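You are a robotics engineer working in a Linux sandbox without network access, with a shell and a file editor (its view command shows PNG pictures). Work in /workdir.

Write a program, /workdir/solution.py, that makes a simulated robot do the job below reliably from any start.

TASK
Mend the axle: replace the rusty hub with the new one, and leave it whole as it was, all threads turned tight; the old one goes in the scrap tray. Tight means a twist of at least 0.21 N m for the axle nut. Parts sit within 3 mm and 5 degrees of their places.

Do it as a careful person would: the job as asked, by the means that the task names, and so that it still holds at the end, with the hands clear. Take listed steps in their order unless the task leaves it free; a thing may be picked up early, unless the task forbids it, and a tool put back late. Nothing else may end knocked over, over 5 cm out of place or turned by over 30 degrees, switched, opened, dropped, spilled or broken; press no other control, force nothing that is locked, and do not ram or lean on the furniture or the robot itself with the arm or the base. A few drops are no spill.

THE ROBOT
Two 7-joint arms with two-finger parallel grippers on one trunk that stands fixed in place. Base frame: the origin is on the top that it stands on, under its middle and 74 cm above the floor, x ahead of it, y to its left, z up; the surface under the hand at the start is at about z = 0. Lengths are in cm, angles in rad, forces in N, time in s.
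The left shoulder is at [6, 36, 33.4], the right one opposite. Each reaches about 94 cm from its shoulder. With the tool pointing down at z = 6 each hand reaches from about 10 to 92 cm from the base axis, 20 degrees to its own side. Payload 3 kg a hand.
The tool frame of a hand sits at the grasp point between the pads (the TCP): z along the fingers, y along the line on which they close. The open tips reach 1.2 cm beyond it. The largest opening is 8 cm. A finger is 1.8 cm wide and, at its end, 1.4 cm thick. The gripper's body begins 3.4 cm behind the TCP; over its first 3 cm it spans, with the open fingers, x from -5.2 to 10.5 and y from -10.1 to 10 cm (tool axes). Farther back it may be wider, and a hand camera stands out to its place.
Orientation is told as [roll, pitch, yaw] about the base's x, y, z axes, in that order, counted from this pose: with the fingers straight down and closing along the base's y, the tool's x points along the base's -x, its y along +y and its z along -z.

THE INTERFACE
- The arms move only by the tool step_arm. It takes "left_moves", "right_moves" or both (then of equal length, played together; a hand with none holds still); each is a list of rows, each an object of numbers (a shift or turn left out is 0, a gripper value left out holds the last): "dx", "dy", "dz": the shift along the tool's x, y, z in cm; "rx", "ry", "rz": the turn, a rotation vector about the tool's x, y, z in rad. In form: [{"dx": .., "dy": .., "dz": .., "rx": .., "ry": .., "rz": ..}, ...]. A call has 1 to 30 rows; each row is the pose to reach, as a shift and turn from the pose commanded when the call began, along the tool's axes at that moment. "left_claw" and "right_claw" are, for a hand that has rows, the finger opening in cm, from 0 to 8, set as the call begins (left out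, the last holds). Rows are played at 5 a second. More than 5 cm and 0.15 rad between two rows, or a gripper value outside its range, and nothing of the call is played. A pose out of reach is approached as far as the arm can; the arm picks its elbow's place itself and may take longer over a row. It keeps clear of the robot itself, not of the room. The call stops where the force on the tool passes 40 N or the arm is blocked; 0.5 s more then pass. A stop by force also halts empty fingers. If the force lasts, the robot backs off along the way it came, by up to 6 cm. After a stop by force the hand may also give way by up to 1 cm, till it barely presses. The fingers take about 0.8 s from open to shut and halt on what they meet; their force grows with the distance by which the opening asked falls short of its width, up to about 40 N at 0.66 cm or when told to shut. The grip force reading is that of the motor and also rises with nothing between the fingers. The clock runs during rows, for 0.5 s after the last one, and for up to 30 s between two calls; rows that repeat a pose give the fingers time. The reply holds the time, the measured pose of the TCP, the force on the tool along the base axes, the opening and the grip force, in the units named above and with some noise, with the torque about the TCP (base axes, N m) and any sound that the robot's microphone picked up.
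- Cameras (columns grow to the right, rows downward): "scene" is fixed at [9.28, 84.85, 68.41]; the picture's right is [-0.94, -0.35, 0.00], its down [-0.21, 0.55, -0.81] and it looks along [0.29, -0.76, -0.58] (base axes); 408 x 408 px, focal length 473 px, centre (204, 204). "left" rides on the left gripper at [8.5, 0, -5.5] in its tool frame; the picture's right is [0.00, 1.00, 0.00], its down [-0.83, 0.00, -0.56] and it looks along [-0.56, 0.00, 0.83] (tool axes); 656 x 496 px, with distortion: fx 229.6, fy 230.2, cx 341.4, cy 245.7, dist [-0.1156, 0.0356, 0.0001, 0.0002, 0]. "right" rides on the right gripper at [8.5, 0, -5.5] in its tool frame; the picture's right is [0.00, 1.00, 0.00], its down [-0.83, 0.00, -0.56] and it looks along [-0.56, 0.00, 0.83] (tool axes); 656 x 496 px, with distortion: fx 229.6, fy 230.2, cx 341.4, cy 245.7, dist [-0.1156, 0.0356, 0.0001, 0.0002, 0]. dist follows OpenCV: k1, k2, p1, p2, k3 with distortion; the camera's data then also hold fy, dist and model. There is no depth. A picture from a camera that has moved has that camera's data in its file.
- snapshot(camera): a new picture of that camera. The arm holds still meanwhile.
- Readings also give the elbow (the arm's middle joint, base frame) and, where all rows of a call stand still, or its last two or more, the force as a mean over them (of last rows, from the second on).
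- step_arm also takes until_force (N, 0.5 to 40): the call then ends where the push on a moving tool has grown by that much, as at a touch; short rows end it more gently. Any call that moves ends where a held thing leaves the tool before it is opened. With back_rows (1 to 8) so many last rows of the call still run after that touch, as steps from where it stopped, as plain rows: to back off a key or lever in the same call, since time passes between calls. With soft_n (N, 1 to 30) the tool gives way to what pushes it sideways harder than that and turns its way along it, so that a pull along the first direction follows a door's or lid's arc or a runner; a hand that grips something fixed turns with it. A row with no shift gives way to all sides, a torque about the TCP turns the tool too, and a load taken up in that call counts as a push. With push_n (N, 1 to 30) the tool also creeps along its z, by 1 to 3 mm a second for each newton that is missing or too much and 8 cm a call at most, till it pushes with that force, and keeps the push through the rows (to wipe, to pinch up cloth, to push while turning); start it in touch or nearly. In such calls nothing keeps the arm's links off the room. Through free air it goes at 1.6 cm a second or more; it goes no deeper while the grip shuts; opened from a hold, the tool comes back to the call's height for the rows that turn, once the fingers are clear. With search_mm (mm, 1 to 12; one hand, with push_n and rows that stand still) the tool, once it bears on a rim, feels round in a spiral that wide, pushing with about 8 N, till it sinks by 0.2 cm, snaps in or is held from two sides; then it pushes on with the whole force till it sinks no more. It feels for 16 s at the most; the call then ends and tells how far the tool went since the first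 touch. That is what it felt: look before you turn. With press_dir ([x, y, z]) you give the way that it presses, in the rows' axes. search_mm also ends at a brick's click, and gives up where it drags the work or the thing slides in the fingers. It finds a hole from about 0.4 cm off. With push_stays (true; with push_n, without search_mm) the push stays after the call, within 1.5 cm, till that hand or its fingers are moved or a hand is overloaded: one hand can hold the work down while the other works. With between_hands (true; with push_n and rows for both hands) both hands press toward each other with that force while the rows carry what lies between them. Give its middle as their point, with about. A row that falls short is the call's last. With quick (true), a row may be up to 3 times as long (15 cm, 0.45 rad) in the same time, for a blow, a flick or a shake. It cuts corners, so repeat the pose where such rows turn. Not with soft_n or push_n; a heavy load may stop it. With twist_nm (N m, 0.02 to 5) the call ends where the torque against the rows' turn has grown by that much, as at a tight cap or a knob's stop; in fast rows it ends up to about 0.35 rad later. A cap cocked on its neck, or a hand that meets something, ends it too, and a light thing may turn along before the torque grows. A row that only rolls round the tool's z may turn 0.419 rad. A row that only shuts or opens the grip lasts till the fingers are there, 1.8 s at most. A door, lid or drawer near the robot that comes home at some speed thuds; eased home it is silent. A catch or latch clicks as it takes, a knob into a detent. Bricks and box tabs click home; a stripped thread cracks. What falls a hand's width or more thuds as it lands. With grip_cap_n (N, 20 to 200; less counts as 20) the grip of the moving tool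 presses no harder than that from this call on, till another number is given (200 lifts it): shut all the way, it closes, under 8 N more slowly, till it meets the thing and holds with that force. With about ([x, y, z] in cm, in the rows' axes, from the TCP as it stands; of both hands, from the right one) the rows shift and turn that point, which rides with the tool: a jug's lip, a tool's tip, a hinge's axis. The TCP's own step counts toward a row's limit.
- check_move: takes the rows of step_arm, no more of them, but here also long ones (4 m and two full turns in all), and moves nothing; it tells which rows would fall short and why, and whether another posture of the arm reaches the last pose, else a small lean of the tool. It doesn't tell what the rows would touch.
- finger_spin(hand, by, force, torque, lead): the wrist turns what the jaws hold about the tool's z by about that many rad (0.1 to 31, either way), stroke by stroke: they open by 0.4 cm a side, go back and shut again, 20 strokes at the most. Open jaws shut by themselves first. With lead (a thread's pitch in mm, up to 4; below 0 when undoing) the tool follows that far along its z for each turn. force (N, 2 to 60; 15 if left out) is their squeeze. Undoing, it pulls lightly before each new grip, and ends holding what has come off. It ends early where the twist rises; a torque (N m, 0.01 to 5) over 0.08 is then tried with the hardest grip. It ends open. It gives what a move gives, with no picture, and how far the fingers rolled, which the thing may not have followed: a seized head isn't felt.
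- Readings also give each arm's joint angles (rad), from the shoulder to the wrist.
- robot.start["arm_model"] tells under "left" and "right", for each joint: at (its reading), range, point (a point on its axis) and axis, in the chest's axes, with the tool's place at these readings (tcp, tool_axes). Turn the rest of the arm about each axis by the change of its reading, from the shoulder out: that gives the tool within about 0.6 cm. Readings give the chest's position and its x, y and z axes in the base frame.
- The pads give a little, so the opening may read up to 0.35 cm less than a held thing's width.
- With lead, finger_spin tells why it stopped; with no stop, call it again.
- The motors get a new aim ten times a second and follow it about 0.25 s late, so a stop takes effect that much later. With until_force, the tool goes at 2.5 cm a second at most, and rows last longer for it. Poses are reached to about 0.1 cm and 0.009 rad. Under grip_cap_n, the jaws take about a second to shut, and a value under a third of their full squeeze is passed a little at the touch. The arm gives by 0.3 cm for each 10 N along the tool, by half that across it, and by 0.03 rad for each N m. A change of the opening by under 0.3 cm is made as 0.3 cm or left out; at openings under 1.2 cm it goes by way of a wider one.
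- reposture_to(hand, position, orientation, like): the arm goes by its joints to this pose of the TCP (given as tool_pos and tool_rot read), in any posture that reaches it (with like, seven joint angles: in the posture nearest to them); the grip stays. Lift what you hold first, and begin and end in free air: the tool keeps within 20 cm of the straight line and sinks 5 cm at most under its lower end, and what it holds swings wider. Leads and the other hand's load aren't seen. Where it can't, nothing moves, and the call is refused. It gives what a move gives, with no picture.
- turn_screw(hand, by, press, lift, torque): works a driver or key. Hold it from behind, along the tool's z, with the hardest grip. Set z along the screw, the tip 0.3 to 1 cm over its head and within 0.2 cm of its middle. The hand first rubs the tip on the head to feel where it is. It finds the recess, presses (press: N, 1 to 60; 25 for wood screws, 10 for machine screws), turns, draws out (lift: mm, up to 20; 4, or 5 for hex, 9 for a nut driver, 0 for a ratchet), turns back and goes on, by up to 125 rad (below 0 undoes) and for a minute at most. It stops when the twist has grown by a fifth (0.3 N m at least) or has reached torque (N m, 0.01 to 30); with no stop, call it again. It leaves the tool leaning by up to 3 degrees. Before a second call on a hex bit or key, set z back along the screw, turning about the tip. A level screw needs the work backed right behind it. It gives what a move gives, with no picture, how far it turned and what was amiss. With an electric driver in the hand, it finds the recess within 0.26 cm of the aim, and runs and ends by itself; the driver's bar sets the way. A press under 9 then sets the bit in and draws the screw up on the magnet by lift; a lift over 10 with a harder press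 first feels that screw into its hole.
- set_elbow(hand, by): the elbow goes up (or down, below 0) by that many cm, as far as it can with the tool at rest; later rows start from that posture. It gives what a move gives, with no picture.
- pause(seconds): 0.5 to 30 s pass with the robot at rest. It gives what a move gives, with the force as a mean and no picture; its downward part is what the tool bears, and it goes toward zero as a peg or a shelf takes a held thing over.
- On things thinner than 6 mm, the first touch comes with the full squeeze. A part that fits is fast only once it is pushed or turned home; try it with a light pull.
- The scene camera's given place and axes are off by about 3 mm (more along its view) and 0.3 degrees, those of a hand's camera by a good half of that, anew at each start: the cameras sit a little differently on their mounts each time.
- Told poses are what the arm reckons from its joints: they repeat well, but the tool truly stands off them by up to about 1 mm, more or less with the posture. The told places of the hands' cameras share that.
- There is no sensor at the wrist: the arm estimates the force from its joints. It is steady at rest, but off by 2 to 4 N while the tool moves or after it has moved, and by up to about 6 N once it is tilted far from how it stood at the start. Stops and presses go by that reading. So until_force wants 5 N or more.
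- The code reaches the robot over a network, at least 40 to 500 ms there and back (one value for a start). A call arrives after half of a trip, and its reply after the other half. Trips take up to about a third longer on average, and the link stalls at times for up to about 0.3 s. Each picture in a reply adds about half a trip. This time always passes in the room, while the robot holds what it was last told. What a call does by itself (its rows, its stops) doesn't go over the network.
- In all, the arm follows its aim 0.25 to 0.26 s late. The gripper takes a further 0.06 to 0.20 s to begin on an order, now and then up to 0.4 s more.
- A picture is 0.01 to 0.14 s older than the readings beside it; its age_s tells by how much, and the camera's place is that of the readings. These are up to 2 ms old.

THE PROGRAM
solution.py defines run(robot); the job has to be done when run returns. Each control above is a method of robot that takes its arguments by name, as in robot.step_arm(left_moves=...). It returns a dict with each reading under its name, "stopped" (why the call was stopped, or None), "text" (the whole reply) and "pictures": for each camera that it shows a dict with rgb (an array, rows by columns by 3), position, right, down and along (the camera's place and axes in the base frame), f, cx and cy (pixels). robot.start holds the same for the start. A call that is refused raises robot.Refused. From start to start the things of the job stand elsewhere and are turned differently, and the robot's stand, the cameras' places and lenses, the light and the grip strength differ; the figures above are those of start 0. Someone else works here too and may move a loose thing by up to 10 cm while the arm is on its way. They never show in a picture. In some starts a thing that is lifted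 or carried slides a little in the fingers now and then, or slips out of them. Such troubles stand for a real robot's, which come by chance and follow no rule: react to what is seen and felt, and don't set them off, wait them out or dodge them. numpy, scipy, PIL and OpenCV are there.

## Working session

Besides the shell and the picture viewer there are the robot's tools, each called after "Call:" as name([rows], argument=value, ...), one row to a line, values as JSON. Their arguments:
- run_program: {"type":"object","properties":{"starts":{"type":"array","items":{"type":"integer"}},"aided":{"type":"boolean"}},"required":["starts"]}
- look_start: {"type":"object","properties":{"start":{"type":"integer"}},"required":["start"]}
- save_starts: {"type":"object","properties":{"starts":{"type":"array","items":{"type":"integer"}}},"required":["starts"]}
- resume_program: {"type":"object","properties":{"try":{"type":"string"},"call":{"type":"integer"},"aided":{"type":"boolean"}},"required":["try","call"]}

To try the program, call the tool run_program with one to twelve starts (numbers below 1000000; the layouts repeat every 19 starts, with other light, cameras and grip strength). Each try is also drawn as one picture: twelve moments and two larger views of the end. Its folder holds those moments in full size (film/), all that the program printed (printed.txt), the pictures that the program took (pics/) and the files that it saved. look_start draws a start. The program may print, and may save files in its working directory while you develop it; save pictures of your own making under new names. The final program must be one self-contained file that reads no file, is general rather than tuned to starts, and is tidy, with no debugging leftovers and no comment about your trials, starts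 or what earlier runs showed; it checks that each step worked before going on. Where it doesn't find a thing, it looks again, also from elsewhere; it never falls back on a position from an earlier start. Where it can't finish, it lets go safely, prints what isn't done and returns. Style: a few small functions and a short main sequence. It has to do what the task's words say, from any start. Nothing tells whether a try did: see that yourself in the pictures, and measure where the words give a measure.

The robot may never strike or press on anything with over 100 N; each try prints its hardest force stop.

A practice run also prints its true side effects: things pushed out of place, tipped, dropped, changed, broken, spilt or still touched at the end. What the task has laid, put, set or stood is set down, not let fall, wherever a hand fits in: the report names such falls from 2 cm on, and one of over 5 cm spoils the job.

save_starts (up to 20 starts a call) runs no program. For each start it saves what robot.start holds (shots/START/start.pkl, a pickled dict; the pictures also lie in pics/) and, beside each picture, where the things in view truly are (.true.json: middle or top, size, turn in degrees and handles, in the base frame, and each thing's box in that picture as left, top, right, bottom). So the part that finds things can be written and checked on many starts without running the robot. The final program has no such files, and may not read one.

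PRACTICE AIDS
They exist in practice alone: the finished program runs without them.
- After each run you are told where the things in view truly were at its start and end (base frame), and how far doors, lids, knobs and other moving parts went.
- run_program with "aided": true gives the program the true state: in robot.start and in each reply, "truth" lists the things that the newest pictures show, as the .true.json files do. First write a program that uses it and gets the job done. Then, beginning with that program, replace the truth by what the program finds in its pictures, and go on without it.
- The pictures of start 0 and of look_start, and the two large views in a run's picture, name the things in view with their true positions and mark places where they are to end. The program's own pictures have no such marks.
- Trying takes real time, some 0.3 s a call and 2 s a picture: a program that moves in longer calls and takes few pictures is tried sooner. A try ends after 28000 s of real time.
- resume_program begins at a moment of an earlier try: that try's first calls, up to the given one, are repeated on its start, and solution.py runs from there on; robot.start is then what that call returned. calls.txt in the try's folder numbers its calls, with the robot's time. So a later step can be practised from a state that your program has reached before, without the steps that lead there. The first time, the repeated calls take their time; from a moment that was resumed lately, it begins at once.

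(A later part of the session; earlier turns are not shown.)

```bash
cd /workdir && cat src/c_bench.py
```

```text
# ---------------------------------------------------------------- what is where

Part = namedtuple("Part", "seat grip height lean either_way")
HUB = Part(seat=6.2, grip=4.75, height=5.2, lean=0.65, either_way=False)  # the lean keeps the palm off the axle
PARTS = {"cap": Part(11.5, 2.7, 4.4, 0.0, False), "nut": Part(12.3, 1.4, 1.4, 0.0, False),
         "spacer": Part(11.4, 1.38, 0.9, 0.0, True), "rusty hub": HUB._replace(either_way=True), "new hub": HUB}
LEAST_MATCH = {"cap": 0.42, "nut": 0.47, "spacer": 0.42, "rusty hub": 0.3, "new hub": 0.4, "tray": 0.5}
AXLE_TIP, THREAD_START, TRAY_FLOOR = 15.2, 13.3, 0.4
LEANS = (-0.4, 0.9)  # as far as the hand can lean close to the table
TABLE = grid(np.arange(0, 80, 0.5), np.arange(-55, 70, 0.5), [0.0])


def middle(name, place):
    return moved(place, max(solid.high for solid in SHAPES[name].solids) / 2 * UP)


def hull(name, place, count=None):
    """Points on the corners of a thing, or of its first so many solids."""
    return moved(place, np.concatenate([rim_points(Rim(solid.radius, z, solid.sides, solid.at), around(24))
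                                        for solid in SHAPES[name].solids[:count] for z in (solid.low, solid.high)]))


def radius_of(name):
    return np.ptp(hull(name, pose())[:, 0]) / 2


def width(name, grip):
    """How wide a part is between the fingers, when it lies like this in the hand's frame."""
    return np.ptp(hull(name, grip, 1)[:, 1])


def gripped(name, grip, opening):
    """Whether the fingers have the opening that goes with this grip."""
    return abs(opening - width(name, grip)) < 0.4 + 0.11 * width(name, grip)


def resting(name, place, spot):
    """A thing that is turned like this, let down with its middle over the spot."""
    return shifted(place, spot - np.r_[middle(name, place)[:2], hull(name, place)[:, 2].min()])


def tilt_of(place):
    return np.arccos(np.clip(place[2, 2], -1, 1))


def upright(place):
    return tilt_of(place) < 0.12


def propped(place):
    """Whether a part that is turned like this needs something to lean on."""
    return abs(np.sin(2 * tilt_of(place))) > 0.24


def upended(name, place):
    return place @ pose(2 * middle(name, pose()), (np.pi, 0, 0))


def levelled(name, place):
    """A thing turned about its middle till it stands or lies level, the way it would tip."""
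    tilt, axis = np.pi / 2 * np.digitize(tilt_of(place), (1.2, 1.95)), np.cross(UP, place[:3, 2])
    level = pose(turn=(tilt - tilt_of(place)) * axis / max(np.linalg.norm(axis), 1e-9)) @ place
    level = shifted(level, middle(name, place) - middle(name, level))
    return upended(name, level) if tilt > 2 and name == "spacer" else level


def settled(name, place):
    """How a part comes to rest when it is let go on a level top."""
    return resting(name, levelled(name, place), np.r_[middle(name, place)[:2], hull(name, place)[:, 2].min()])


def rests(name):
    """The ways in which a thing may lie, each with its middle over the origin."""
    ways = [pose(turn=yaw * UP) for yaw in np.arange(0, SHAPES[name].period + 0.01, 0.13)]
    tilts = [(0.25, 8), (0.5, 12), (0.8, 12), (np.pi / 2, 24)]
    if name == "cap" or "hub" in name:
        tilts.append((np.pi, 1))
    if name in PARTS:
        ways += [pose(turn=yaw * UP) @ pose(turn=(0, tilt, 0)) for tilt, count in tilts for yaw in around(count)]
    return [resting(name, way, np.zeros(3)) for way in ways]


def lean_for(name, tilt):
    """How far the hand may have to lean to take a part that was let go at this tilt."""
    return PARTS[name].lean if tilt < 0.6 else LEANS[1]


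def closing_lines(name, place):
    """The directions in which the fingers can close on a part: across its axis, or else on its ends."""
    axis, slope = place[:3, 2], np.sin(tilt_of(place))
    if slope < (0.7 if "hub" in name else 0.12):
        period = 0 if "hub" in name and axis[2] < 0 else SHAPES[name].period
        lines = ring(1, 0, np.arange(0, 6.28, period or np.pi / 8)) @ place[:3, :3].T
        return lines if "hub" in name else lines * [1, 1, 0]
    across = np.cross(UP, axis) / slope
    return [across, -across] + [axis, -axis] * int(slope > 0.97 and name in ("nut", "spacer"))


def grasps(name, place):
    """The hand's poses for taking a part, and their merits.

    The best are those from which it can be fitted at once, then those from which it can be turned most nearly upright.
    """
    part, tilt, axis, tools, merits = PARTS[name], tilt_of(place), place[:3, 2], [], []
    along = part.grip if tilt < np.pi / 2 else max(part.height - part.grip - 0.45, 0)
    point = moved(place, (part.height / 2 if np.sin(tilt) > 0.65 and "hub" not in name else along) * UP)
    bottom, period = hull(name, place)[:, 2].min(), np.pi if part.either_way else 2 * np.pi
    for line in closing_lines(name, place):
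        plumb = tool_pose(point, heading(line) - np.pi / 2, 0, np.arcsin(line[2]))
        ahead = np.arctan2(-axis @ plumb[:3, 0], -axis @ plumb[:3, 2])
        fitting = np.clip(wrapped(part.lean + ahead, period), *LEANS)
        for lean in (fitting, *np.linspace(*LEANS, 6)):
            tip = 1.2 * np.cos(lean) + 0.9 * abs(np.sin(lean))
            tools.append(shifted(plumb @ pose(turn=(0, lean, 0)), max(0, bottom + tip + 0.18 - point[2]) * UP))
            askew = abs(wrapped(lean - ahead - np.mean(LEANS), period)) - np.ptp(LEANS) / 2
            askew = np.pi / 2 if abs(line @ axis) > 0.5 else max(askew, 0)
            merits.append(-8 * askew - 4 * (abs(wrapped(lean - ahead - part.lean, period)) > 0.001) - 5 * abs(line[2]))
    return tools, merits - np.max(merits)


class Bench(dict):
    """The places of the things of the job, by name, and the room around them."""

    room = None

    def others(self, *names):
        return {name: place for name, place in self.items() if name not in names}

    def over_axle(self, point, within=2.0):
        return "axle" in self and np.hypot(*(point - self["axle"][:3, 3])[:2]) < within and point[2] > HUB.seat - 0.5

    def on_axle(self, name):
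        return self.over_axle(middle(name, self[name]))

    def stack(self):
        return ["axle"] + [name for name in PARTS if name in self and self.on_axle(name)]

    def seat(self, name):
        return self["axle"] @ pose(PARTS[name].seat * UP)

    def seated(self, name):
        return np.linalg.norm(difference(self[name], self.seat(name))[:3]) < 0.3 and upright(self[name])

    def in_tray(self, name):
        corners = moved(np.linalg.inv(self["tray"]), hull(name, self[name]))
        return abs(corners[:, :2]).max() < 9.2 and corners[:, 2].min() < 1

    def ledges(self, name):
        """Where a thing can come to lie: on the bare table, on the other things and along the axle."""
        things, spots = self.others(name), [TABLE[self.room.bare_around(TABLE) > 0.5]]
        if name not in PARTS:
            return spots[0]
        for other, place in things.items():
            for solid in SHAPES[other].solids:
                if solid.radius > 2 and solid.bore < 0:
                    steps = np.arange(-solid.radius - 1.5, solid.radius + 1.6, 0.5)
                    top = moved(place, grid(steps, steps, [solid.high]))
                    spots.append(top[distance_to({other: place}, top) < 1.5])
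        spots, half, steps = np.concatenate(spots), PARTS[name].height / 2, np.arange(-1.2, 1.3, 0.4)
        threaded = moved(self["axle"], grid(steps, steps, np.arange(PARTS[name].seat, AXLE_TIP + 0.1, 0.3)))
        return np.vstack([spots[distance_to(things, spots + half * UP) > 0.8 * half], threaded])

    def possible(self, name, place):
        """Whether a thing can lie like this: borne by the table or the other things, and sunk into none of them."""
        corners, core, others = hull(name, place), middle(name, place), self.others(name)
        gap, height = distance_to(others, corners).min(), corners[:, 2].min()
        borne = gap < 0.8 or (height < 0.6 and not propped(place))
        free = abs(place[2, 2]) > 0.99 or distance_to(others, core[None])[0] > 0.35 * PARTS[name].height
        return min(gap, height) > -0.45 and (self.over_axle(core) or (borne and free))

    def refine(self, name, place, views, reach):
        """Move a thing from this place to where it matches the pictures. Returns how well it does, and the place."""
        things, steps = self | {name: place}, np.arange(-reach, reach + 0.01, 0.125)
        shifts, spread = grid(steps, steps, [0.0]), (0.3, 0.08, 0.0)
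        if not upright(place):
            spread = (0.3, 0.3, 0.1 if propped(place) else 0.01)
        elif self.over_axle(place[:3, 3], 0.5):
            shifts, spread = grid([0.0], [0.0], steps), (0.1, 0.2, 0.03)
            things[name] = best_turn(name, things, views)
        things[name] = best_shift(name, things, views, shifts)
        things[name] = best_turn(name, things, views)
        things |= fit([name], things, views, spread)
        match = edge_share(name, things, views) * min(colour_share(name, things[name], views) / 0.5, 1)
        match -= max(0, shows_through(name, things[name], self.others(name), views) - 0.3)
        return match, things[name] if propped(things[name]) else levelled(name, things[name])

    def measure(self, name, views, reach):
        """Correct a thing's place from pictures. Returns False if it isn't within reach of where it was."""
        match, place = self.refine(name, self[name], views, reach)
        if match < (0.28 if upright(place) else 0.17):
            return False
        self[name] = place
        return True

    def measure_axle(self, view, *without):
        """Correct the axle's place for the arm's present posture."""
        self.update(fit([name for name in self.stack() if name not in without], self, [view], (0.08, 0.02, 0.0)))

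    def guesses(self, name, views, last, tried):
        """Untried spots where these pictures suggest a missing thing, the likeliest first."""
        spots, ways = self.ledges(name), rests(name)
        around_it, within = ring(radius_of(name) + 2, 0, around(8)), ring(radius_of(name) / 2, 0.5, around(8))
        scores, counts = np.zeros((2, len(spots)))
        for view in views:
            ground = Room.open_ground(view, self)
            seen = self.room.in_sight(spots, view.eye) & (share([view.read(ground, spots[:, None] + around_it)]) > 0.4)
            likely = seen & (colour_share(name, ways[0], [view], spots) > 0.1)
            if likely.any():
                strange = 1 - share([view.read(ground, spots[likely, None] + within)])
                scores[likely] += np.max([matches(name, way, spots[likely], [view]) for way in ways], 0) * (1 + strange)
            counts += seen
        scores *= (1 + np.exp(-np.linalg.norm((spots - last)[:, :2], axis=1) / 12)) / (counts + 0.5)
        for spot in spots[np.argsort(-scores)[:np.sum(scores > 0.2)]]:
            if all(np.hypot(*(spot - other)[:2]) > 2.5 for other in tried):
                tried.append(spot)
                yield spot

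    def stands_out(self, name, place, views):
        """How much of a thing at this place shows its colour where no other thing could show it."""
        skin = moved(place, rim_points(SHAPES[name].skin, around(8)))
        return share([view.read(view.layers[SHAPES[name].colour] & ~Room.open_ground(view, self).astype(bool), skin)
                      for view in views])

    def recognise(self, name, near, views):
        """Work out how a missing thing would lie near this point. Returns how well that matches, and the place."""
        spots = self.ledges(name)
        spots = spots[np.linalg.norm((spots - near)[:, :2], axis=1) < 3]
        spots = (spots[:, None] + grid([0, 0.25], [0, 0.25], [0])).reshape(-1, 3)
        likely = search(name, rests(name), spots, views) if len(spots) else []
        guesses = [guess for guess in likely if not propped(guess)][:5]
        for guess in guesses[:1] + [guess for guess in likely if propped(guess)][:2]:
            loose = fit([name], self | {name: guess}, views, (1, 1, 0.2), reaches=radius_of(name) * np.r_[4, 3, 2, 1])
            guesses += [loose[name]] + [upended(name, loose[name])] * ("hub" in name)
        match, place = 0, None
        for guess in guesses:
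            score, guess = self.refine(name, guess, views, 0.25)
            if name == "nut" and side_match(name, guess, views) < 0:
                guess = upended(name, guess)
            score += side_match(name, guess, views) + 0.2 * self.stands_out(name, guess, views)
            score += 0.12 * (name == "cap" and lying(guess)) - 0.08 * propped(guess)
            score -= 0.25 * (name in PARTS and not self.possible(name, guess))
            if score > match:
                match, place = score, guess
        return match, place
```

```bash
cd /workdir && cat src/d_job.py; cat src/z_debug.py
```

```text
# ---------------------------------------------------------------- the job

CAMERA = (8.5, 0, -5.5)  # in the hand's frame
LOOK_LEAN = 0.6  # at this lean the camera looks straight down
LOOKOUTS = [(48, 45, 0.2), (50, 20, -0.3), (45, -12, -0.8), (26, 5, -1.0), (30, 30, -0.2)]  # x, y, yaw; left hand
SLACK = 2.8  # how much wider than a part the fingers open for it
TIGHT = 0.4  # N m
SPINS, TRIES = 6, 10


class Job:
    """The steps that the hands take on the bench. One hand works at a time while the other rests."""

    def __init__(self, robot):
        self.robot, self.bench = robot, Bench()
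        self.hands = [Hand(robot, "left"), Hand(robot, "right")]
        self.hand, self.held, self.grip = self.hands[0], None, None  # grip: the held part's pose in the hand
        self.studs = 0.0  # how the old hub was turned on the axle
        self.loose = set()  # which of the nut and the cap have been undone
        self.misses = []  # poses at which the last grasps failed

    # ------------------------------------------------------------ getting about

    def clearance(self, tool, things, shifts=np.zeros((1, 3))):
        """How far the hand and its load keep from everything, at this pose moved by each of the shifts."""
        points, radii = self.hand.balls(tool, min(self.hand.opening + SLACK * bool(self.held), 8))
        floor = (points[:, 2] - radii + 1.0).min() + shifts[:, 2]
        if self.held:
            load = hull(self.held, tool @ self.grip)[::2]
            points, radii = np.vstack([points, load]), np.r_[radii, np.zeros(len(load))]
        points = points + shifts[:, None]
        gaps = np.minimum(distance_to(things, points), self.bench.room.gap(points) - 1) - radii
        return np.minimum(gaps.min(1), 3 * floor)

    def travel(self, target):
        """Go to the target, as low as the things in between allow. Close to them the hand feels its way down."""
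        hand, things, lifts = self.hand, self.bench.others(self.held), np.arange(0, 32, 0.5)
        if hand.tangled() and not self.held:
            hand.untangle()
        path = [hand.aimed] + hand.route(target, 1.5)
        gaps = np.array([self.clearance(tool, things, lifts[:, None] * UP) for tool in path])
        need = lifts[np.argmax(gaps >= np.minimum(1.3, gaps.max(1, keepdims=True)), 1)]
        apart = abs(np.arange(len(path)) - np.arange(len(path))[:, None])
        arch = (ndimage.maximum_filter1d(need, 3) - 2.0 * apart).max(1)
        raised, stride = [shifted(tool, lift * UP) for tool, lift in zip(path, arch)], 1 if self.held else 2
        ending = [shifted(target, lift * UP) for lift in sorted({arch[-1], need[-1]}, reverse=True)]
        hand.go(*raised[stride * (arch[0] == 0):-1:stride], *ending, step=3.5)
        hand.raise_elbow()
        if need[-1] and hand.feel(target[2, 3], 0.45):
            raise Setback("the hand met something")

    def choose(self, poses, least, ignore=(), above=0.0, merits=repeat(0)):
        """The roomiest and handiest of these poses that has this clearance and is reached from above."""
        rated = []
        for tool, merit in zip(poses, merits):
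            gap = self.clearance(tool, self.bench.others(*ignore), np.arange(0, above + 1, 2)[:, None] * UP).min()
            misses = sum(np.linalg.norm(difference(tool, miss) * [1, 1, 1, 4, 4, 4]) < 2 for miss in self.misses)
            if gap > least and misses < 2:
                rated.append((merit + min(gap, 2.5) + 4 * min(gap, 0) - self.hand.strain(tool) - 2 * misses, tool))
        rated.sort(key=lambda item: -item[0])
        return next((tool for _, tool in rated[:12] if self.hand.reaches(tool, above)), None)

    def hands_for(self, point, lean, first):
        """Both hands, the better one for working at this point and lean ahead of the other."""
        def strain(hand):
            across_trunk = (22 + 0.3 * abs(point[1]) - point[0]) * (hand.sign * point[1] < 0)
            return max(0, 33 - 26 * lean - hand.span(point), hand.span(point) - 72, across_trunk), hand is not first
        return sorted(self.hands, key=strain)

    def fitter(self, name):
        """The hand that takes this part off the axle or puts it on."""
        return self.hands_for(self.bench["axle"][:3, 3], PARTS[name].lean, self.hands[0])[0]

    def use(self, hand):
        """Go on with this hand."""
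        if hand is not self.hand:
            self.travel(self.hand.rest)
            self.hand = hand
        if not hand.mount.any():
            self.calibrate()

    # ------------------------------------------------------------ looking

    def look_from(self, poses):
        """A list with a picture from the best of these poses; it is empty if the hand doesn't get there."""
        tool = self.choose(poses, 1.0)
        with suppress(Setback):
            if tool is not None:
                self.travel(tool)
                return [self.hand.look()]
        return []

    def look_down(self, point, height):
        """A picture from straight above a point, in a list."""
        for hand, lift in product(self.hands_for(point, LOOK_LEAN, self.hand), (height, height + 8, height + 16)):
            self.use(hand)
            views = self.look_from([tool_pose(point + [2.5 * np.cos(yaw), 2.5 * np.sin(yaw), lift], yaw, LOOK_LEAN)
                                    for yaw in hand.yaw_at(point, np.arange(-2.4, 1.7, 0.4))])
            if views:
                return views
        return []

    def look_round(self, point, radius):
        """Slanting pictures of something this big from three sides."""
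        self.use(self.hands_for(point, 0.2, self.hand)[0])
        views = []
        for twist in (1.2, -0.7, -2.6)[::1 if self.hand.joints[6] > WRIST_MIDDLE else -1]:
            for back, size in ((4, 1), (0, 1), (8, 1.7), (0, 1.7), (-4, 1.7), (2, 2.6)):
                tools = [tool_pose(point + moved(pose(turn=yaw * UP), (-back, 0, (7 + radius) * size)), yaw)
                         for yaw in self.hand.yaw_at(point, twist + np.array([-0.5, 0, 0.5]))]
                view = self.look_from(tool for tool in tools if self.hand.stretch(tool) > 22
                                      and self.bench.room.in_sight(point, moved(tool, CAMERA)))
                views += view
                if view:
                    break
        for offset in ring(7, 0, around(3)) if len(views) < 2 else ():
            views += self.look_down(point + offset, 7 + radius)
        return views

    def look_around(self, shift):
        """Pictures of the table from high above."""
        hand, views = self.hand, []
        for x, y, yaw in LOOKOUTS:
            tool = tool_pose((x + shift, y * hand.sign, 36), yaw * hand.sign, LOOK_LEAN)
            if self.bench.room:
                views += self.look_from([tool]) or self.look_from([shifted(tool, 8 * UP)])
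            elif hand.reaches(tool, 0):
                hand.go(*hand.route(tool, 4.0))
                views.append(hand.look())
        return views

    def survey(self):
        """Find the axle, the new hub and the tray, and map the rest."""
        bench, views = self.bench, []
        wanted = {"rusty hub": [pose(HUB.seat * UP)], "new hub": [pose()], "tray": rests("tray")}
        self.hands[1].go(self.hands[1].rest)
        for shift in (0, -5, 5):
            views = self.look_around(shift)
            for name in wanted.keys() - bench.keys():
                match, place = bench.refine(name, search(name, wanted[name], TABLE, views)[0], views, 0.5)
                if match > LEAST_MATCH[name]:
                    bench[name] = place
            if len(bench) == len(wanted):
                break
        else:
            raise GiveUp(f"not found: {', '.join(wanted.keys() - bench.keys())}")
        bench["rusty hub"][2, 3] = HUB.seat
        bench["axle"] = shifted(bench["rusty hub"], -HUB.seat * UP)
        bench["axle"] = best_turn("axle", bench, views)
        bench.update({name: bench.seat(name) for name in ("spacer", "nut", "cap")})
        bench.room = Room(views, bench)
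        self.studs = heading(bench["rusty hub"][:3, 0]) - heading(bench["axle"][:3, 0])

    def calibrate(self):
        """Look at the axle from several sides, which tells its place and how the camera sits on the hand."""
        bench, views = self.bench, []
        above = bench["axle"][:3, 3] + 21 * UP
        for twist, lean in ((0, 0.55), (1.2, 0), (-2.0, 0), (-1.0, 0), (0, 0)):
            self.travel(tool_pose(above, self.hand.yaw_at(above, twist), lean))
            views.append(self.hand.look())
        places = fit(bench.stack(), bench, views, (0.5, 0.07, 0.0), [0.17] * 3 + [0.003] * 3)
        if edge_share("axle", bench | places, views) < 0.3:
            self.hand.mount[:] = 0
            raise Setback("the axle could not be measured")
        bench.update(places)

    def measure_grip(self, view):
        """See how the held part sits in the fingers. Returns False if it is far from how it was taken."""
        name, things = self.held, self.bench | {self.held: self.hand.pose @ self.grip}
        things[name] = best_shift(name, things, [view], grid([0.0], [0.0], np.arange(-0.9, 0.5, 0.05)))
        things |= fit([name], things, [view], (0.1, 0.15, 0.03))
        seen = edge_share(name, things, [view]) > 0.3
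        if seen:
            self.grip = np.linalg.inv(self.hand.pose) @ things[name]
        self.bench[name] = self.hand.pose @ self.grip
        return seen

    def check(self, name, turned_over=False):
        """Look whether a thing is where it should be; search for it if it isn't, or may lie otherwise."""
        if turned_over or name not in self.bench or not self.bench.measure(name, [self.hand.look()], 1.0):
            self.find(name)

    def find(self, name):
        """Search for a thing that has fallen or was moved: first near its last place, then all over the table."""
        bench, tried, best, sure = self.bench, [], (LEAST_MATCH[name], None), LEAST_MATCH[name] + 0.12
        last = bench.pop(name, self.hand.pose)[:3, 3] * [1, 1, 0]
        for hand, shift in ((None, 0), (self.hands[0], 0), (self.hands[1], 0), (self.hands[0], 5)):
            self.use(hand or self.hand)
            self.hand.jaws(8)
            views = self.look_around(shift) if hand else self.look_down(last, 26)
            for spot in islice(bench.guesses(name, views, last, [] if shift else tried), 3):
                close = self.look_round(spot + middle(name, pose()), radius_of(name))
                if len(close) > 1:
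                    best = max(best, bench.recognise(name, spot, close), key=lambda item: item[0])
                if best[0] > sure:
                    break
            if best[0] > (LEAST_MATCH[name] if hand else sure):
                bench[name] = best[1]
                return
        raise GiveUp(f"the {name} was not found")

    # ------------------------------------------------------------ handling

    def plan_grasp(self, name):
        """Take the hand that gets at a part with the most room to spare. Returns its pose for the grasp."""
        bench = self.bench
        hands = self.hands_for(bench[name][:3, 3], lean_for(name, tilt_of(bench[name])), self.fitter(name))
        tools, merits = grasps(name, bench[name])
        for least, hand in product((0.1, -0.8, -3.5), hands):
            self.use(hand)
            hand.jaws(2 * radius_of(name) + SLACK)
            tool = self.choose(tools, least, bench.stack() if bench.on_axle(name) else [name], 8, merits)
            if tool is not None:
                return tool
        raise Setback("no hand can get at it")

    def reach_for(self, name):
        """Bring the open fingers around a part, correcting by sight on the way."""
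        tool = self.plan_grasp(name)
        self.misses.append(tool)
        bench, hand, on_axle = self.bench, self.hand, self.bench.on_axle(name)
        hover = max(hull(name, bench[name])[:, 2].max(), AXLE_TIP * on_axle) + 3.2 - tool[2, 3]
        hand.jaws(width(name, np.linalg.inv(tool) @ bench[name]) + SLACK)
        for height in (hover, 0):
            if height:
                self.travel(shifted(tool, height * UP))
            elif hand.feel(tool[2, 3], 0.45) and hand.pose[2, 3] > tool[2, 3] + 0.3:
                raise Setback("the fingers met something")
            view = hand.look()
            if on_axle:
                bench.measure_axle(view)
            if not bench.measure(name, [view], 1.5 if height and not on_axle else 0.5):
                raise Setback("it is no longer there")
            tool = min(grasps(name, bench[name])[0], key=lambda other: np.linalg.norm(difference(tool, other)[3:]))
            hand.aim(shifted(tool, height * UP))

    def take(self, name):
        """Grip a part and lift it clear; the nut is unscrewed."""
        self.reach_for(name)
        bench, hand = self.bench, self.hand
        grip = np.linalg.inv(hand.pose) @ bench[name]
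        self.loose |= {name} & {"nut", "cap"}
        if name == "nut" and bench.over_axle(bench[name][:3, 3], 0.5) and upright(bench[name]):
            self.unscrew()
        else:
            hand.jaws(0)
        if not gripped(name, grip, hand.opening):
            raise Setback("the fingers did not get hold of it")
        self.held, self.grip, self.misses = name, grip, []
        if bench.on_axle(name):
            hand.rise(1.0, step=0.15)
        self.lift()

    def unscrew(self):
        """Turn the nut off its thread. Near the thread's end, a light pull tells whether it is free."""
        hand, top = self.hand, THREAD_START + PARTS["nut"].grip
        hand.jaws(4.5)
        for _ in range(SPINS):
            if (hand.pose[2, 3] > top - 0.3 and hand.tug()) or hand.spin(-1, "come off"):
                return
        raise Setback("it does not come off its thread")

    def tighten(self):
        """Turn the held nut down its thread till it is tight."""
        self.held, self.bench["nut"] = None, self.bench.seat("nut")
        if not any(self.hand.spin(1, "rose to the torque", torque=TIGHT) for _ in range(SPINS)):
            raise Setback("it does not get tight")

    def lift(self):
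        """Raise the held part straight up, off the axle or the table."""
        self.bench[self.held] = self.hand.pose @ self.grip
        clear = AXLE_TIP + 1.3 - hull(self.held, self.bench[self.held])[:, 2].min()
        self.hand.rise(max(clear, 0.1) if self.bench.on_axle(self.held) else 1.5)

    def tilt_at(self, lean):
        """The held part's tilt at this lean of the hand."""
        tilt = tilt_of(tool_pose((0, 0, 0), 0, lean) @ self.grip)
        return min(tilt, np.pi - tilt) if PARTS[self.held].either_way else tilt

    def can_grasp(self, name, place):
        return any(merit > -0.5 and min(hand.strain(tool) for hand in self.hands) < 3
                   and self.clearance(tool, self.bench.others(name))[0] > 0.3 for tool, merit in zip(*grasps(name, place)))

    def carry(self, groups, height, ignore=()):
        """Bring the held part above the best place in the first group that has one. Returns that place.

        A group holds places with their merits.
        """
        for group in groups:
            places, merits = zip(*group)
            tool = self.choose(places @ np.linalg.inv(self.grip), -0.3, [self.held, *ignore], height, merits)
            if tool is not None:
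                self.travel(shifted(tool, height * UP))
                return tool @ self.grip
        raise Setback("the hand cannot get to its place")

    def release(self):
        """Open the fingers and raise them till they are above everything around them."""
        if self.held:
            self.bench[self.held], self.held = self.hand.pose @ self.grip, None
        self.hand.jaws(self.hand.opening + 1.6)
        lifts = np.arange(0, 20, 0.5)
        below = self.hand.pose[:3, 3] + grid([-3, 0, 3], [-3, 0, 3], [-2.8]) + lifts[:, None, None] * UP
        blocked = (distance_to(self.bench, below).min(1) < 0.3) | (below[:, 0, 2] < 0)
        self.hand.rise(lifts[blocked].max(initial=0) + 0.5)

    def set_down(self, spot=None):
        """Put the held part down on this spot, or else on a free one, as upright as the hand can turn it."""
        name, hand, toppled = self.held, self.hand, not upright(self.bench[self.held])
        righted = min(np.linspace(*LEANS, 131), key=lambda lean: self.tilt_at(lean) + 0.1 * abs(lean))
        goal = self.carry((self.places(lean, spot) for lean in np.linspace(righted, angles_of(hand.pose)[1], 3)), 1.5)
        self.measure_grip(hand.look())
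        hand.aim(shifted(goal, 1.2 * UP) @ np.linalg.inv(self.grip))
        if not hand.feel(hand.pose[2, 3] - 2.5, 0.2):
            raise Setback("it did not come to stand")
        self.release()
        self.bench[name] = settled(name, shifted(goal, (self.bench[name] - goal)[:3, 3] * [1, 1, 0]))
        self.check(name, turned_over=toppled and upright(self.bench[name]))

    def places(self, lean, spot):
        """The ways to put the held part down at this lean of the hand, on this spot or a free one, with merits."""
        name, tilt = self.held, self.tilt_at(lean)
        spots = self.free_spots(max(lean, lean_for(name, tilt))) if spot is None else [(spot, 0)]
        for (spot, merit), yaw in product(spots, around(16)):
            place = resting(name, tool_pose(spot, yaw, lean) @ self.grip, spot)
            yield place, merit + 6 * (tilt > 0.6 and self.can_grasp(name, settled(name, place)))

    def free_spots(self, lean):
        """The best spots on the table for handling the held part at this lean, with their merits."""
        name, bench, axle = self.held, self.bench, self.bench["axle"][:3, 3]
        spots = TABLE[::7][bench.room.bare_around(TABLE[::7]) > radius_of(name) + 3]
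        spots = spots[distance_to(bench.others(name), spots) > radius_of(name) + 3]
        gaps = [self.clearance(tool_pose(axle + PARTS[name].grip * UP, yaw, lean), bench.others(name), spots - axle)
                for yaw in around(8)]
        merit = np.minimum(np.sort(gaps, 0)[-5:], 2.5).sum(0) + 0.5 * np.minimum(bench.room.bare_around(spots), 12)
        merit += 0.5 * np.minimum(bench.room.gap(spots + 24 * UP), 18) - 0.12 * np.linalg.norm(spots - axle, axis=1)
        merit += np.minimum(spots[:, 0] - 24 - 8 * lean, 0)
        for hand in (self.hand, self.fitter(name)):
            merit += np.minimum(hand.span(spots), 38) - np.maximum(hand.span(spots), 68 - 10 * lean)
        for _ in range(10):
            best = merit.argmax()
            yield spots[best], merit[best]
            merit[np.linalg.norm(spots - spots[best], axis=1) < 5] = -np.inf

    def slide_on(self, name, depth):
        """Bring the held part down over the axle till its underside is at this height."""
        bench, hand = self.bench, self.hand
        turns = np.arange(4) * np.pi / 2 + self.studs if name == "new hub" else around(16)
        goals = [(bench["axle"] @ pose(depth * UP, turn * UP), 0) for turn in turns]
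        goal, view = self.carry([goals], AXLE_TIP + 1.3 - depth, bench.stack()), hand.look()
        if not self.measure_grip(view):
            raise Setback("it sits askew in the fingers")
        bench.measure_axle(view, name)
        goal[:3, 3] = moved(bench["axle"], depth * UP)
        tool = goal @ np.linalg.inv(self.grip)
        hand.aim(shifted(tool, (AXLE_TIP + 0.6 - depth) * UP))
        hand.feel(tool[2, 3] - 0.5)
        if hand.pose[2, 3] > tool[2, 3] + 0.3:
            hand.press(9, search_mm=4)
        if hand.pose[2, 3] > tool[2, 3] + 0.9:
            raise Setback("it does not go onto the axle")

    def press_home(self):
        """Press the held cap till it clicks."""
        for force in (20, 30):
            self.hand.press(force, rows=8)
            if "snap" in " ".join(self.hand.heard):
                return
        raise Setback("it does not click home")

    def recover(self, name, afresh=False):
        """After a setback: put down what the hand still holds, draw back, and see where the part is."""
        hand = self.hand
        lost = self.held and ("left the tool" in hand.stopped or not gripped(name, self.grip, hand.opening))
        if self.held and not lost:
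            self.lift()
        else:
            self.release()
        if afresh:
            hand.untangle()
        if self.held:
            self.set_down()
        if lost or afresh:
            self.find(name)
        else:
            self.check(name)

    def withdraw(self):
        """Put down whatever the hand still holds, here if nowhere else, and leave the work."""
        if self.held:
            with suppress(GiveUp, Setback, self.robot.Refused):
                self.recover(self.held)
        with suppress(Setback, self.robot.Refused):
            if self.held:
                self.hand.feel(1.0)
                self.release()
            self.hand.rise(max(26 - self.hand.pose[2, 3], 0.1))

    # ------------------------------------------------------------ the steps; each says whether it is done

    def take_off(self, name):
        if self.bench[name][2, 3] > 0.3 or not upright(self.bench[name]):
            self.take(name)
            self.set_down()
        return self.bench[name][2, 3] <= 0.3 and upright(self.bench[name])

    def scrap(self, name):
        self.look_down(self.bench["tray"][:3, 3], 22)
        self.check("tray")
        if self.bench.in_tray(name):
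            return True
        self.take(name)
        self.set_down(moved(self.bench["tray"], TRAY_FLOOR * UP))
        return False

    def put_on(self, name):
        if self.bench.seated(name) and name not in self.loose:
            return True
        self.take(name)
        if self.hand is not self.fitter(name) or self.tilt_at(PARTS[name].lean) > 0.15:
            self.set_down()
            return False
        self.hand.heard.clear()
        self.slide_on(name, THREAD_START if name == "nut" else PARTS[name].seat)
        if name == "cap":
            self.press_home()
        if name == "nut":
            self.tighten()
        self.loose.discard(name)
        self.release()
        self.check(name)
        return self.bench.seated(name)

    def keep_at(self, step, name):
        """Do a step; after a setback let go, look where the part is and do it again."""
        setbacks, pending = [], False
        for _ in range(TRIES):
            try:
                if pending:
                    self.recover(name, afresh=setbacks.count(setbacks[-1]) > 1)
                pending = False
                if step(name):
                    return
            except (Setback, self.robot.Refused) as setback:
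                print(f"{name}: {setback}")
                setbacks, pending = setbacks + [str(setback)], True
        raise GiveUp("it did not work in several tries")


def run(robot):
    job = Job(robot)
    steps = [(job.take_off, "cap"), (job.take_off, "nut"), (job.take_off, "spacer"), (job.scrap, "rusty hub"),
             (job.put_on, "new hub"), (job.put_on, "spacer"), (job.put_on, "nut"), (job.put_on, "cap")]
    try:
        job.survey()
        while steps:
            job.keep_at(*steps[0])
            steps.pop(0)
        print("The axle is mended.")
    except (GiveUp, Setback, robot.Refused) as reason:
        print(f"Stopped: {reason}. Not done:", ", ".join(f"{step.__name__} {name}" for step, name in steps))
    job.withdraw()


# ======== debug wrapper (not part of the final program)
import pickle, time as _time
np.set_printoptions(precision=2, suppress=True, linewidth=220)
_NM = {'dust cap': 'cap', 'axle nut': 'nut', 'thrust spacer': 'spacer', 'rusty hub': 'rusty hub', 'new hub': 'new hub', 'scrap tray': 'tray'}
_LOG, _DEPTH, _S, _STACK = open("log.txt", "w", buffering=1), [0], dict(t=0, n=0, truth={}, job=None, shots=[]), []
def _log(*a): print(f"{_S['n']:3d} {_S['t']:6.1f}" + "  " * _DEPTH[0], *a, file=_LOG)
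class _Counting:
    def __init__(s, r): s._r, s.start = r, r.start
    def __getattr__(s, k):
        def call(**a): _S['n'] += 1; return getattr(s._r, k)(**a)
        return call
class _Robot:
    def __init__(s, r): s._r, s.start, s.Refused = _Counting(r), r.start, r.Refused
    def __getattr__(s, k):
        def call(**a):
            hook = globals().get("_HOOK")
            r = hook(s._r, k, a) if hook else getattr(s._r, k)(**a)
            _S['t'] = r.get('time', _S['t']); j = _S['job']; sd = j.hand.side
            for t in r.get('truth') or []:
                if t['name'] in _NM and k == 'snapshot': _S['truth'][_NM[t['name']]] = t
            if k == 'snapshot':
                p = dict(r['pictures'][a['camera']]); h = j.hand
                pickle.dump(dict(pic={q: v for q, v in p.items() if q != 'rgb'}, png=cv2.imencode('.png', p['rgb'])[1], truth=r.get('truth'), things=dict(j.bench), mount=h.mount.copy(), white=h.white / h.white[1], opening=h.opening, tool=h.pose, held=j.held, grip=j.grip, stack=list(_STACK), who=_S.get('who'), side=sd, studs=j.studs, group=_S.get('group')), open(f"v{_S['n']:03d}.pkl", "wb"))
                _log("snapshot")
            elif k == 'check_move':
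                if "every row is in reach" not in r['text']: _log("check: NO", r['text'].split("\n")[-1][:130])
            else:
                ex = [l[:60] for l in r['text'].split("\n") if l.startswith(("heard", "fingers rolled")) or ("out of reach" in l and k != 'set_elbow')]
                o = {q: (len(v) if q.endswith('moves') else v) for q, v in a.items() if q not in ("press_dir", "hand", "force", "lead", "position", "orientation", "like")}
                _log(k[:4] + ('R' if sd == 'right' else ''), *[f"{q[-5:]}={v:.3g}" for q, v in o.items()], np.array(r[sd + '_tool_pos']), np.array(r[sd + '_tool_rot']), 'F', np.array(r[sd + '_wrist_force']).round(), 'op', r[sd + '_opening'], *(['q', np.array(r[sd + '_joint angles']).round(1)] if k != 'step_arm' or len(a.get(sd + '_moves', [])) > 12 else []), *ex, (r['stopped'] or '').split('hand): ')[-1][:60])
            return r
        return call
def _vs(name):
    j, t = _S['job'], _S['truth'].get(name)
    if name not in j.bench: return f"(true {t.get('centre')} tilt {t.get('tilt')})" if t else ''
    p = j.bench[name]; m = middle(name, p)
    o = f"at {m} yaw {np.degrees(heading(p[:3, 0])):.0f} tilt {np.degrees(tilt_of(p)):.0f}"
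    if t: o += f" ERR {m - (t.get('centre') or t['top'])} true tilt {t.get('tilt')} yaw {t['yaw']}"
    return o
def _wrap(cls, name):
    f = getattr(cls, name)
    def g(self, *a, **k):
        if cls is Job: _S['job'] = self
        j = _S['job']; who = a[0] if a and isinstance(a[0], str) else j.held
        if name == 'look_round': _S['group'] = (_S['n'], a[0])
        if who and name in ('find', 'take', 'check'): _S['who'] = who
        if name not in ('measure', 'measure_grip', 'measure_axle', 'look_round', 'refine', 'travel', 'lift', 'guesses', 'recognise', 'release', 'carry'): _log(">", name, who or '', _vs(who) if name in ('take',) else '')
        _DEPTH[0] += 1; _STACK.append(name); before = j.bench.get('axle'); g0 = j.grip
        try: r = f(self, *a, **k)
        except (Setback, GiveUp) as e:
            if not hasattr(e, 'told'): _log("SETBACK", e); e.told = 1
            raise
        finally: _DEPTH[0] -= 1; _STACK.pop()
        if name == 'refine': _S['match'] = r[0]
        if name == 'refine' and 'measure' not in _STACK: _S.setdefault('refs', []).append(f"{r[0]:.2f}/{np.degrees(tilt_of(r[1])):.0f}")
        if name in ('recognise', 'survey'): _log("refines", *a[1:2], *_S.pop('refs', []), *([f"=> {r[0]:.2f}", middle(who, r[1]) if r[0] else '', len(a[2])] if name == 'recognise' else []))
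        if name == 'measure': _log("measure", who, r, f"m={_S['match']:.2f}", _vs(who))
        if name == 'measure_grip': _log("grip", who, r, f"e={edge_share(who, j.bench, [a[0]]):.2f}", 'change', difference(g0, j.grip), _vs(who))
        if name in ('measure_axle', 'calibrate'): _log("axle", j.bench['axle'][:3, 3], difference(before, j.bench['axle'])[:3], j.hand.mount if name == 'calibrate' else '')
        if name in ('take_off', 'scrap', 'put_on', 'find'): _log("<", name, who, r, _vs(who), f"cpu {_time.process_time():.0f}")
        return r
    g.__name__ = name; setattr(cls, name, g)
for _n in "survey calibrate measure measure_axle measure_grip refine recognise look_round travel lift check find take carry release set_down slide_on press_home recover take_off scrap put_on turn_over".split():
    for _c in (Job, Bench):
        if hasattr(_c, _n): _wrap(_c, _n)
_run = run
def run(robot):
    try: _run(_Robot(robot))
    finally: _log("END cpu", _time.process_time())
```

```bash
cd /workdir && ./mk.sh src/z_debug.py && cat lg.sh sm.sh ev.sh && cat src/y_drops.py
```

```text
1379 solution.py
#!/bin/sh
# lg.sh run [grep -v pattern]: condensed log
grep -v "snapshot\|> release\|> carry\|_claw=[1-9]" /workdir/runs/$1/log.txt | sed 's/  */ /g; s/\[ /[/g; s/ \]/]/g; s/the force on the tool changed.*/TOUCH/; s/left hand would fall short: //; s/step moves/m/' | cut -c1-${2:-170}
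#!/bin/sh
# sm.sh run [width]: events only
grep "SETBACK\|PRACTICE\|refines\|< \|False\|check: NO\|repo \|heard: \(thud\|crack\|clat\)\|out of reach\|END" /workdir/runs/$1/log.txt | grep -v "< take_off .* True\|< put_on .* True\|< scrap .* True\|slipped" | sed 's/  */ /g; s/\[ /[/g; s/ \]/]/g; s/ cpu [0-9]*$//; s/true tilt/T/; s/ yaw [-0-9.]*//g; s/^ *\([0-9]*\) [0-9.]* /\1 /; s/\(refines \[[^]]*\]\).* =>/\1 =>/; s/hand would fall short.*(row [0-9]*://; s/PRACTICE //' | awk '/check: NO/{n++; if(n>1) next} !/check: NO/{n=0} NR>1{print}' | cut -c1-${2:-120}
#!/bin/sh
# ev.sh run: grasps, set-downs and finds
grep "SETBACK\|PRACTICE\|< find\|False\|_claw=0 \|grip \|repo " /workdir/runs/$1/log.txt | grep -v "< take_off\|< put_on" | sed 's/  */ /g; s/\[ /[/g; s/ \]/]/g; s/ cpu [0-9]*$//; s/true tilt/T/; s/ yaw [-0-9.]*//g; s/^ *\([0-9]*\) [0-9.]* /\1 /; s/step\(R*\) moves=1 _claw=0/GRASP\1/; s/ F \[.*\] op/ op/; s/ change \[[^]]*\]//; s/ None at//' | cut -c1-${2:-110}


# ======== practice drops (not part of the final program)
_DROP_P = 0.3
def _HOOK(robot, name, args):
    j = _S['job']
    if 'rng' not in _S: _S['rng'] = np.random.default_rng(int(robot.start['pictures']['left']['rgb'].sum()) % 100000)
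    rng = _S['rng']
    if name == 'step_arm' and j and j.held and _STACK and _STACK[-1] in ('travel', 'lift') and _S.get('drops', 0) < 7 and rng.random() < _DROP_P * (0.4 if _STACK[-1] == 'lift' else 1):
        _S['drops'] = _S.get('drops', 0) + 1; sd = j.hand.side; mv, cl = sd + '_moves', sd + '_claw'
        rows = args[mv]; k = int(rng.integers(1, max(2, len(rows) - 1)))
        P = [pose([r[q] for q in ROW_KEYS[:3]], [r[q] for q in ROW_KEYS[3:]]) for r in rows]
        r = robot.step_arm(**{mv: rows[:k]})
        rest = [dict(zip(ROW_KEYS, map(float, difference(np.eye(4), np.linalg.inv(P[k - 1]) @ p)))) for p in P[k:k + 2]] or [{}]
        _log("PRACTICE DROP", j.held, "at", np.array(r[sd + '_tool_pos']))
        robot.step_arm(**{mv: rest, cl: min(8, r[sd + '_opening'] + 0.9)})
        r = dict(robot.step_arm(**{mv: [{}], cl: 0})); r['stopped'] = 'practice: it left the tool'
        return r
    return getattr(robot, name)(**args)
```

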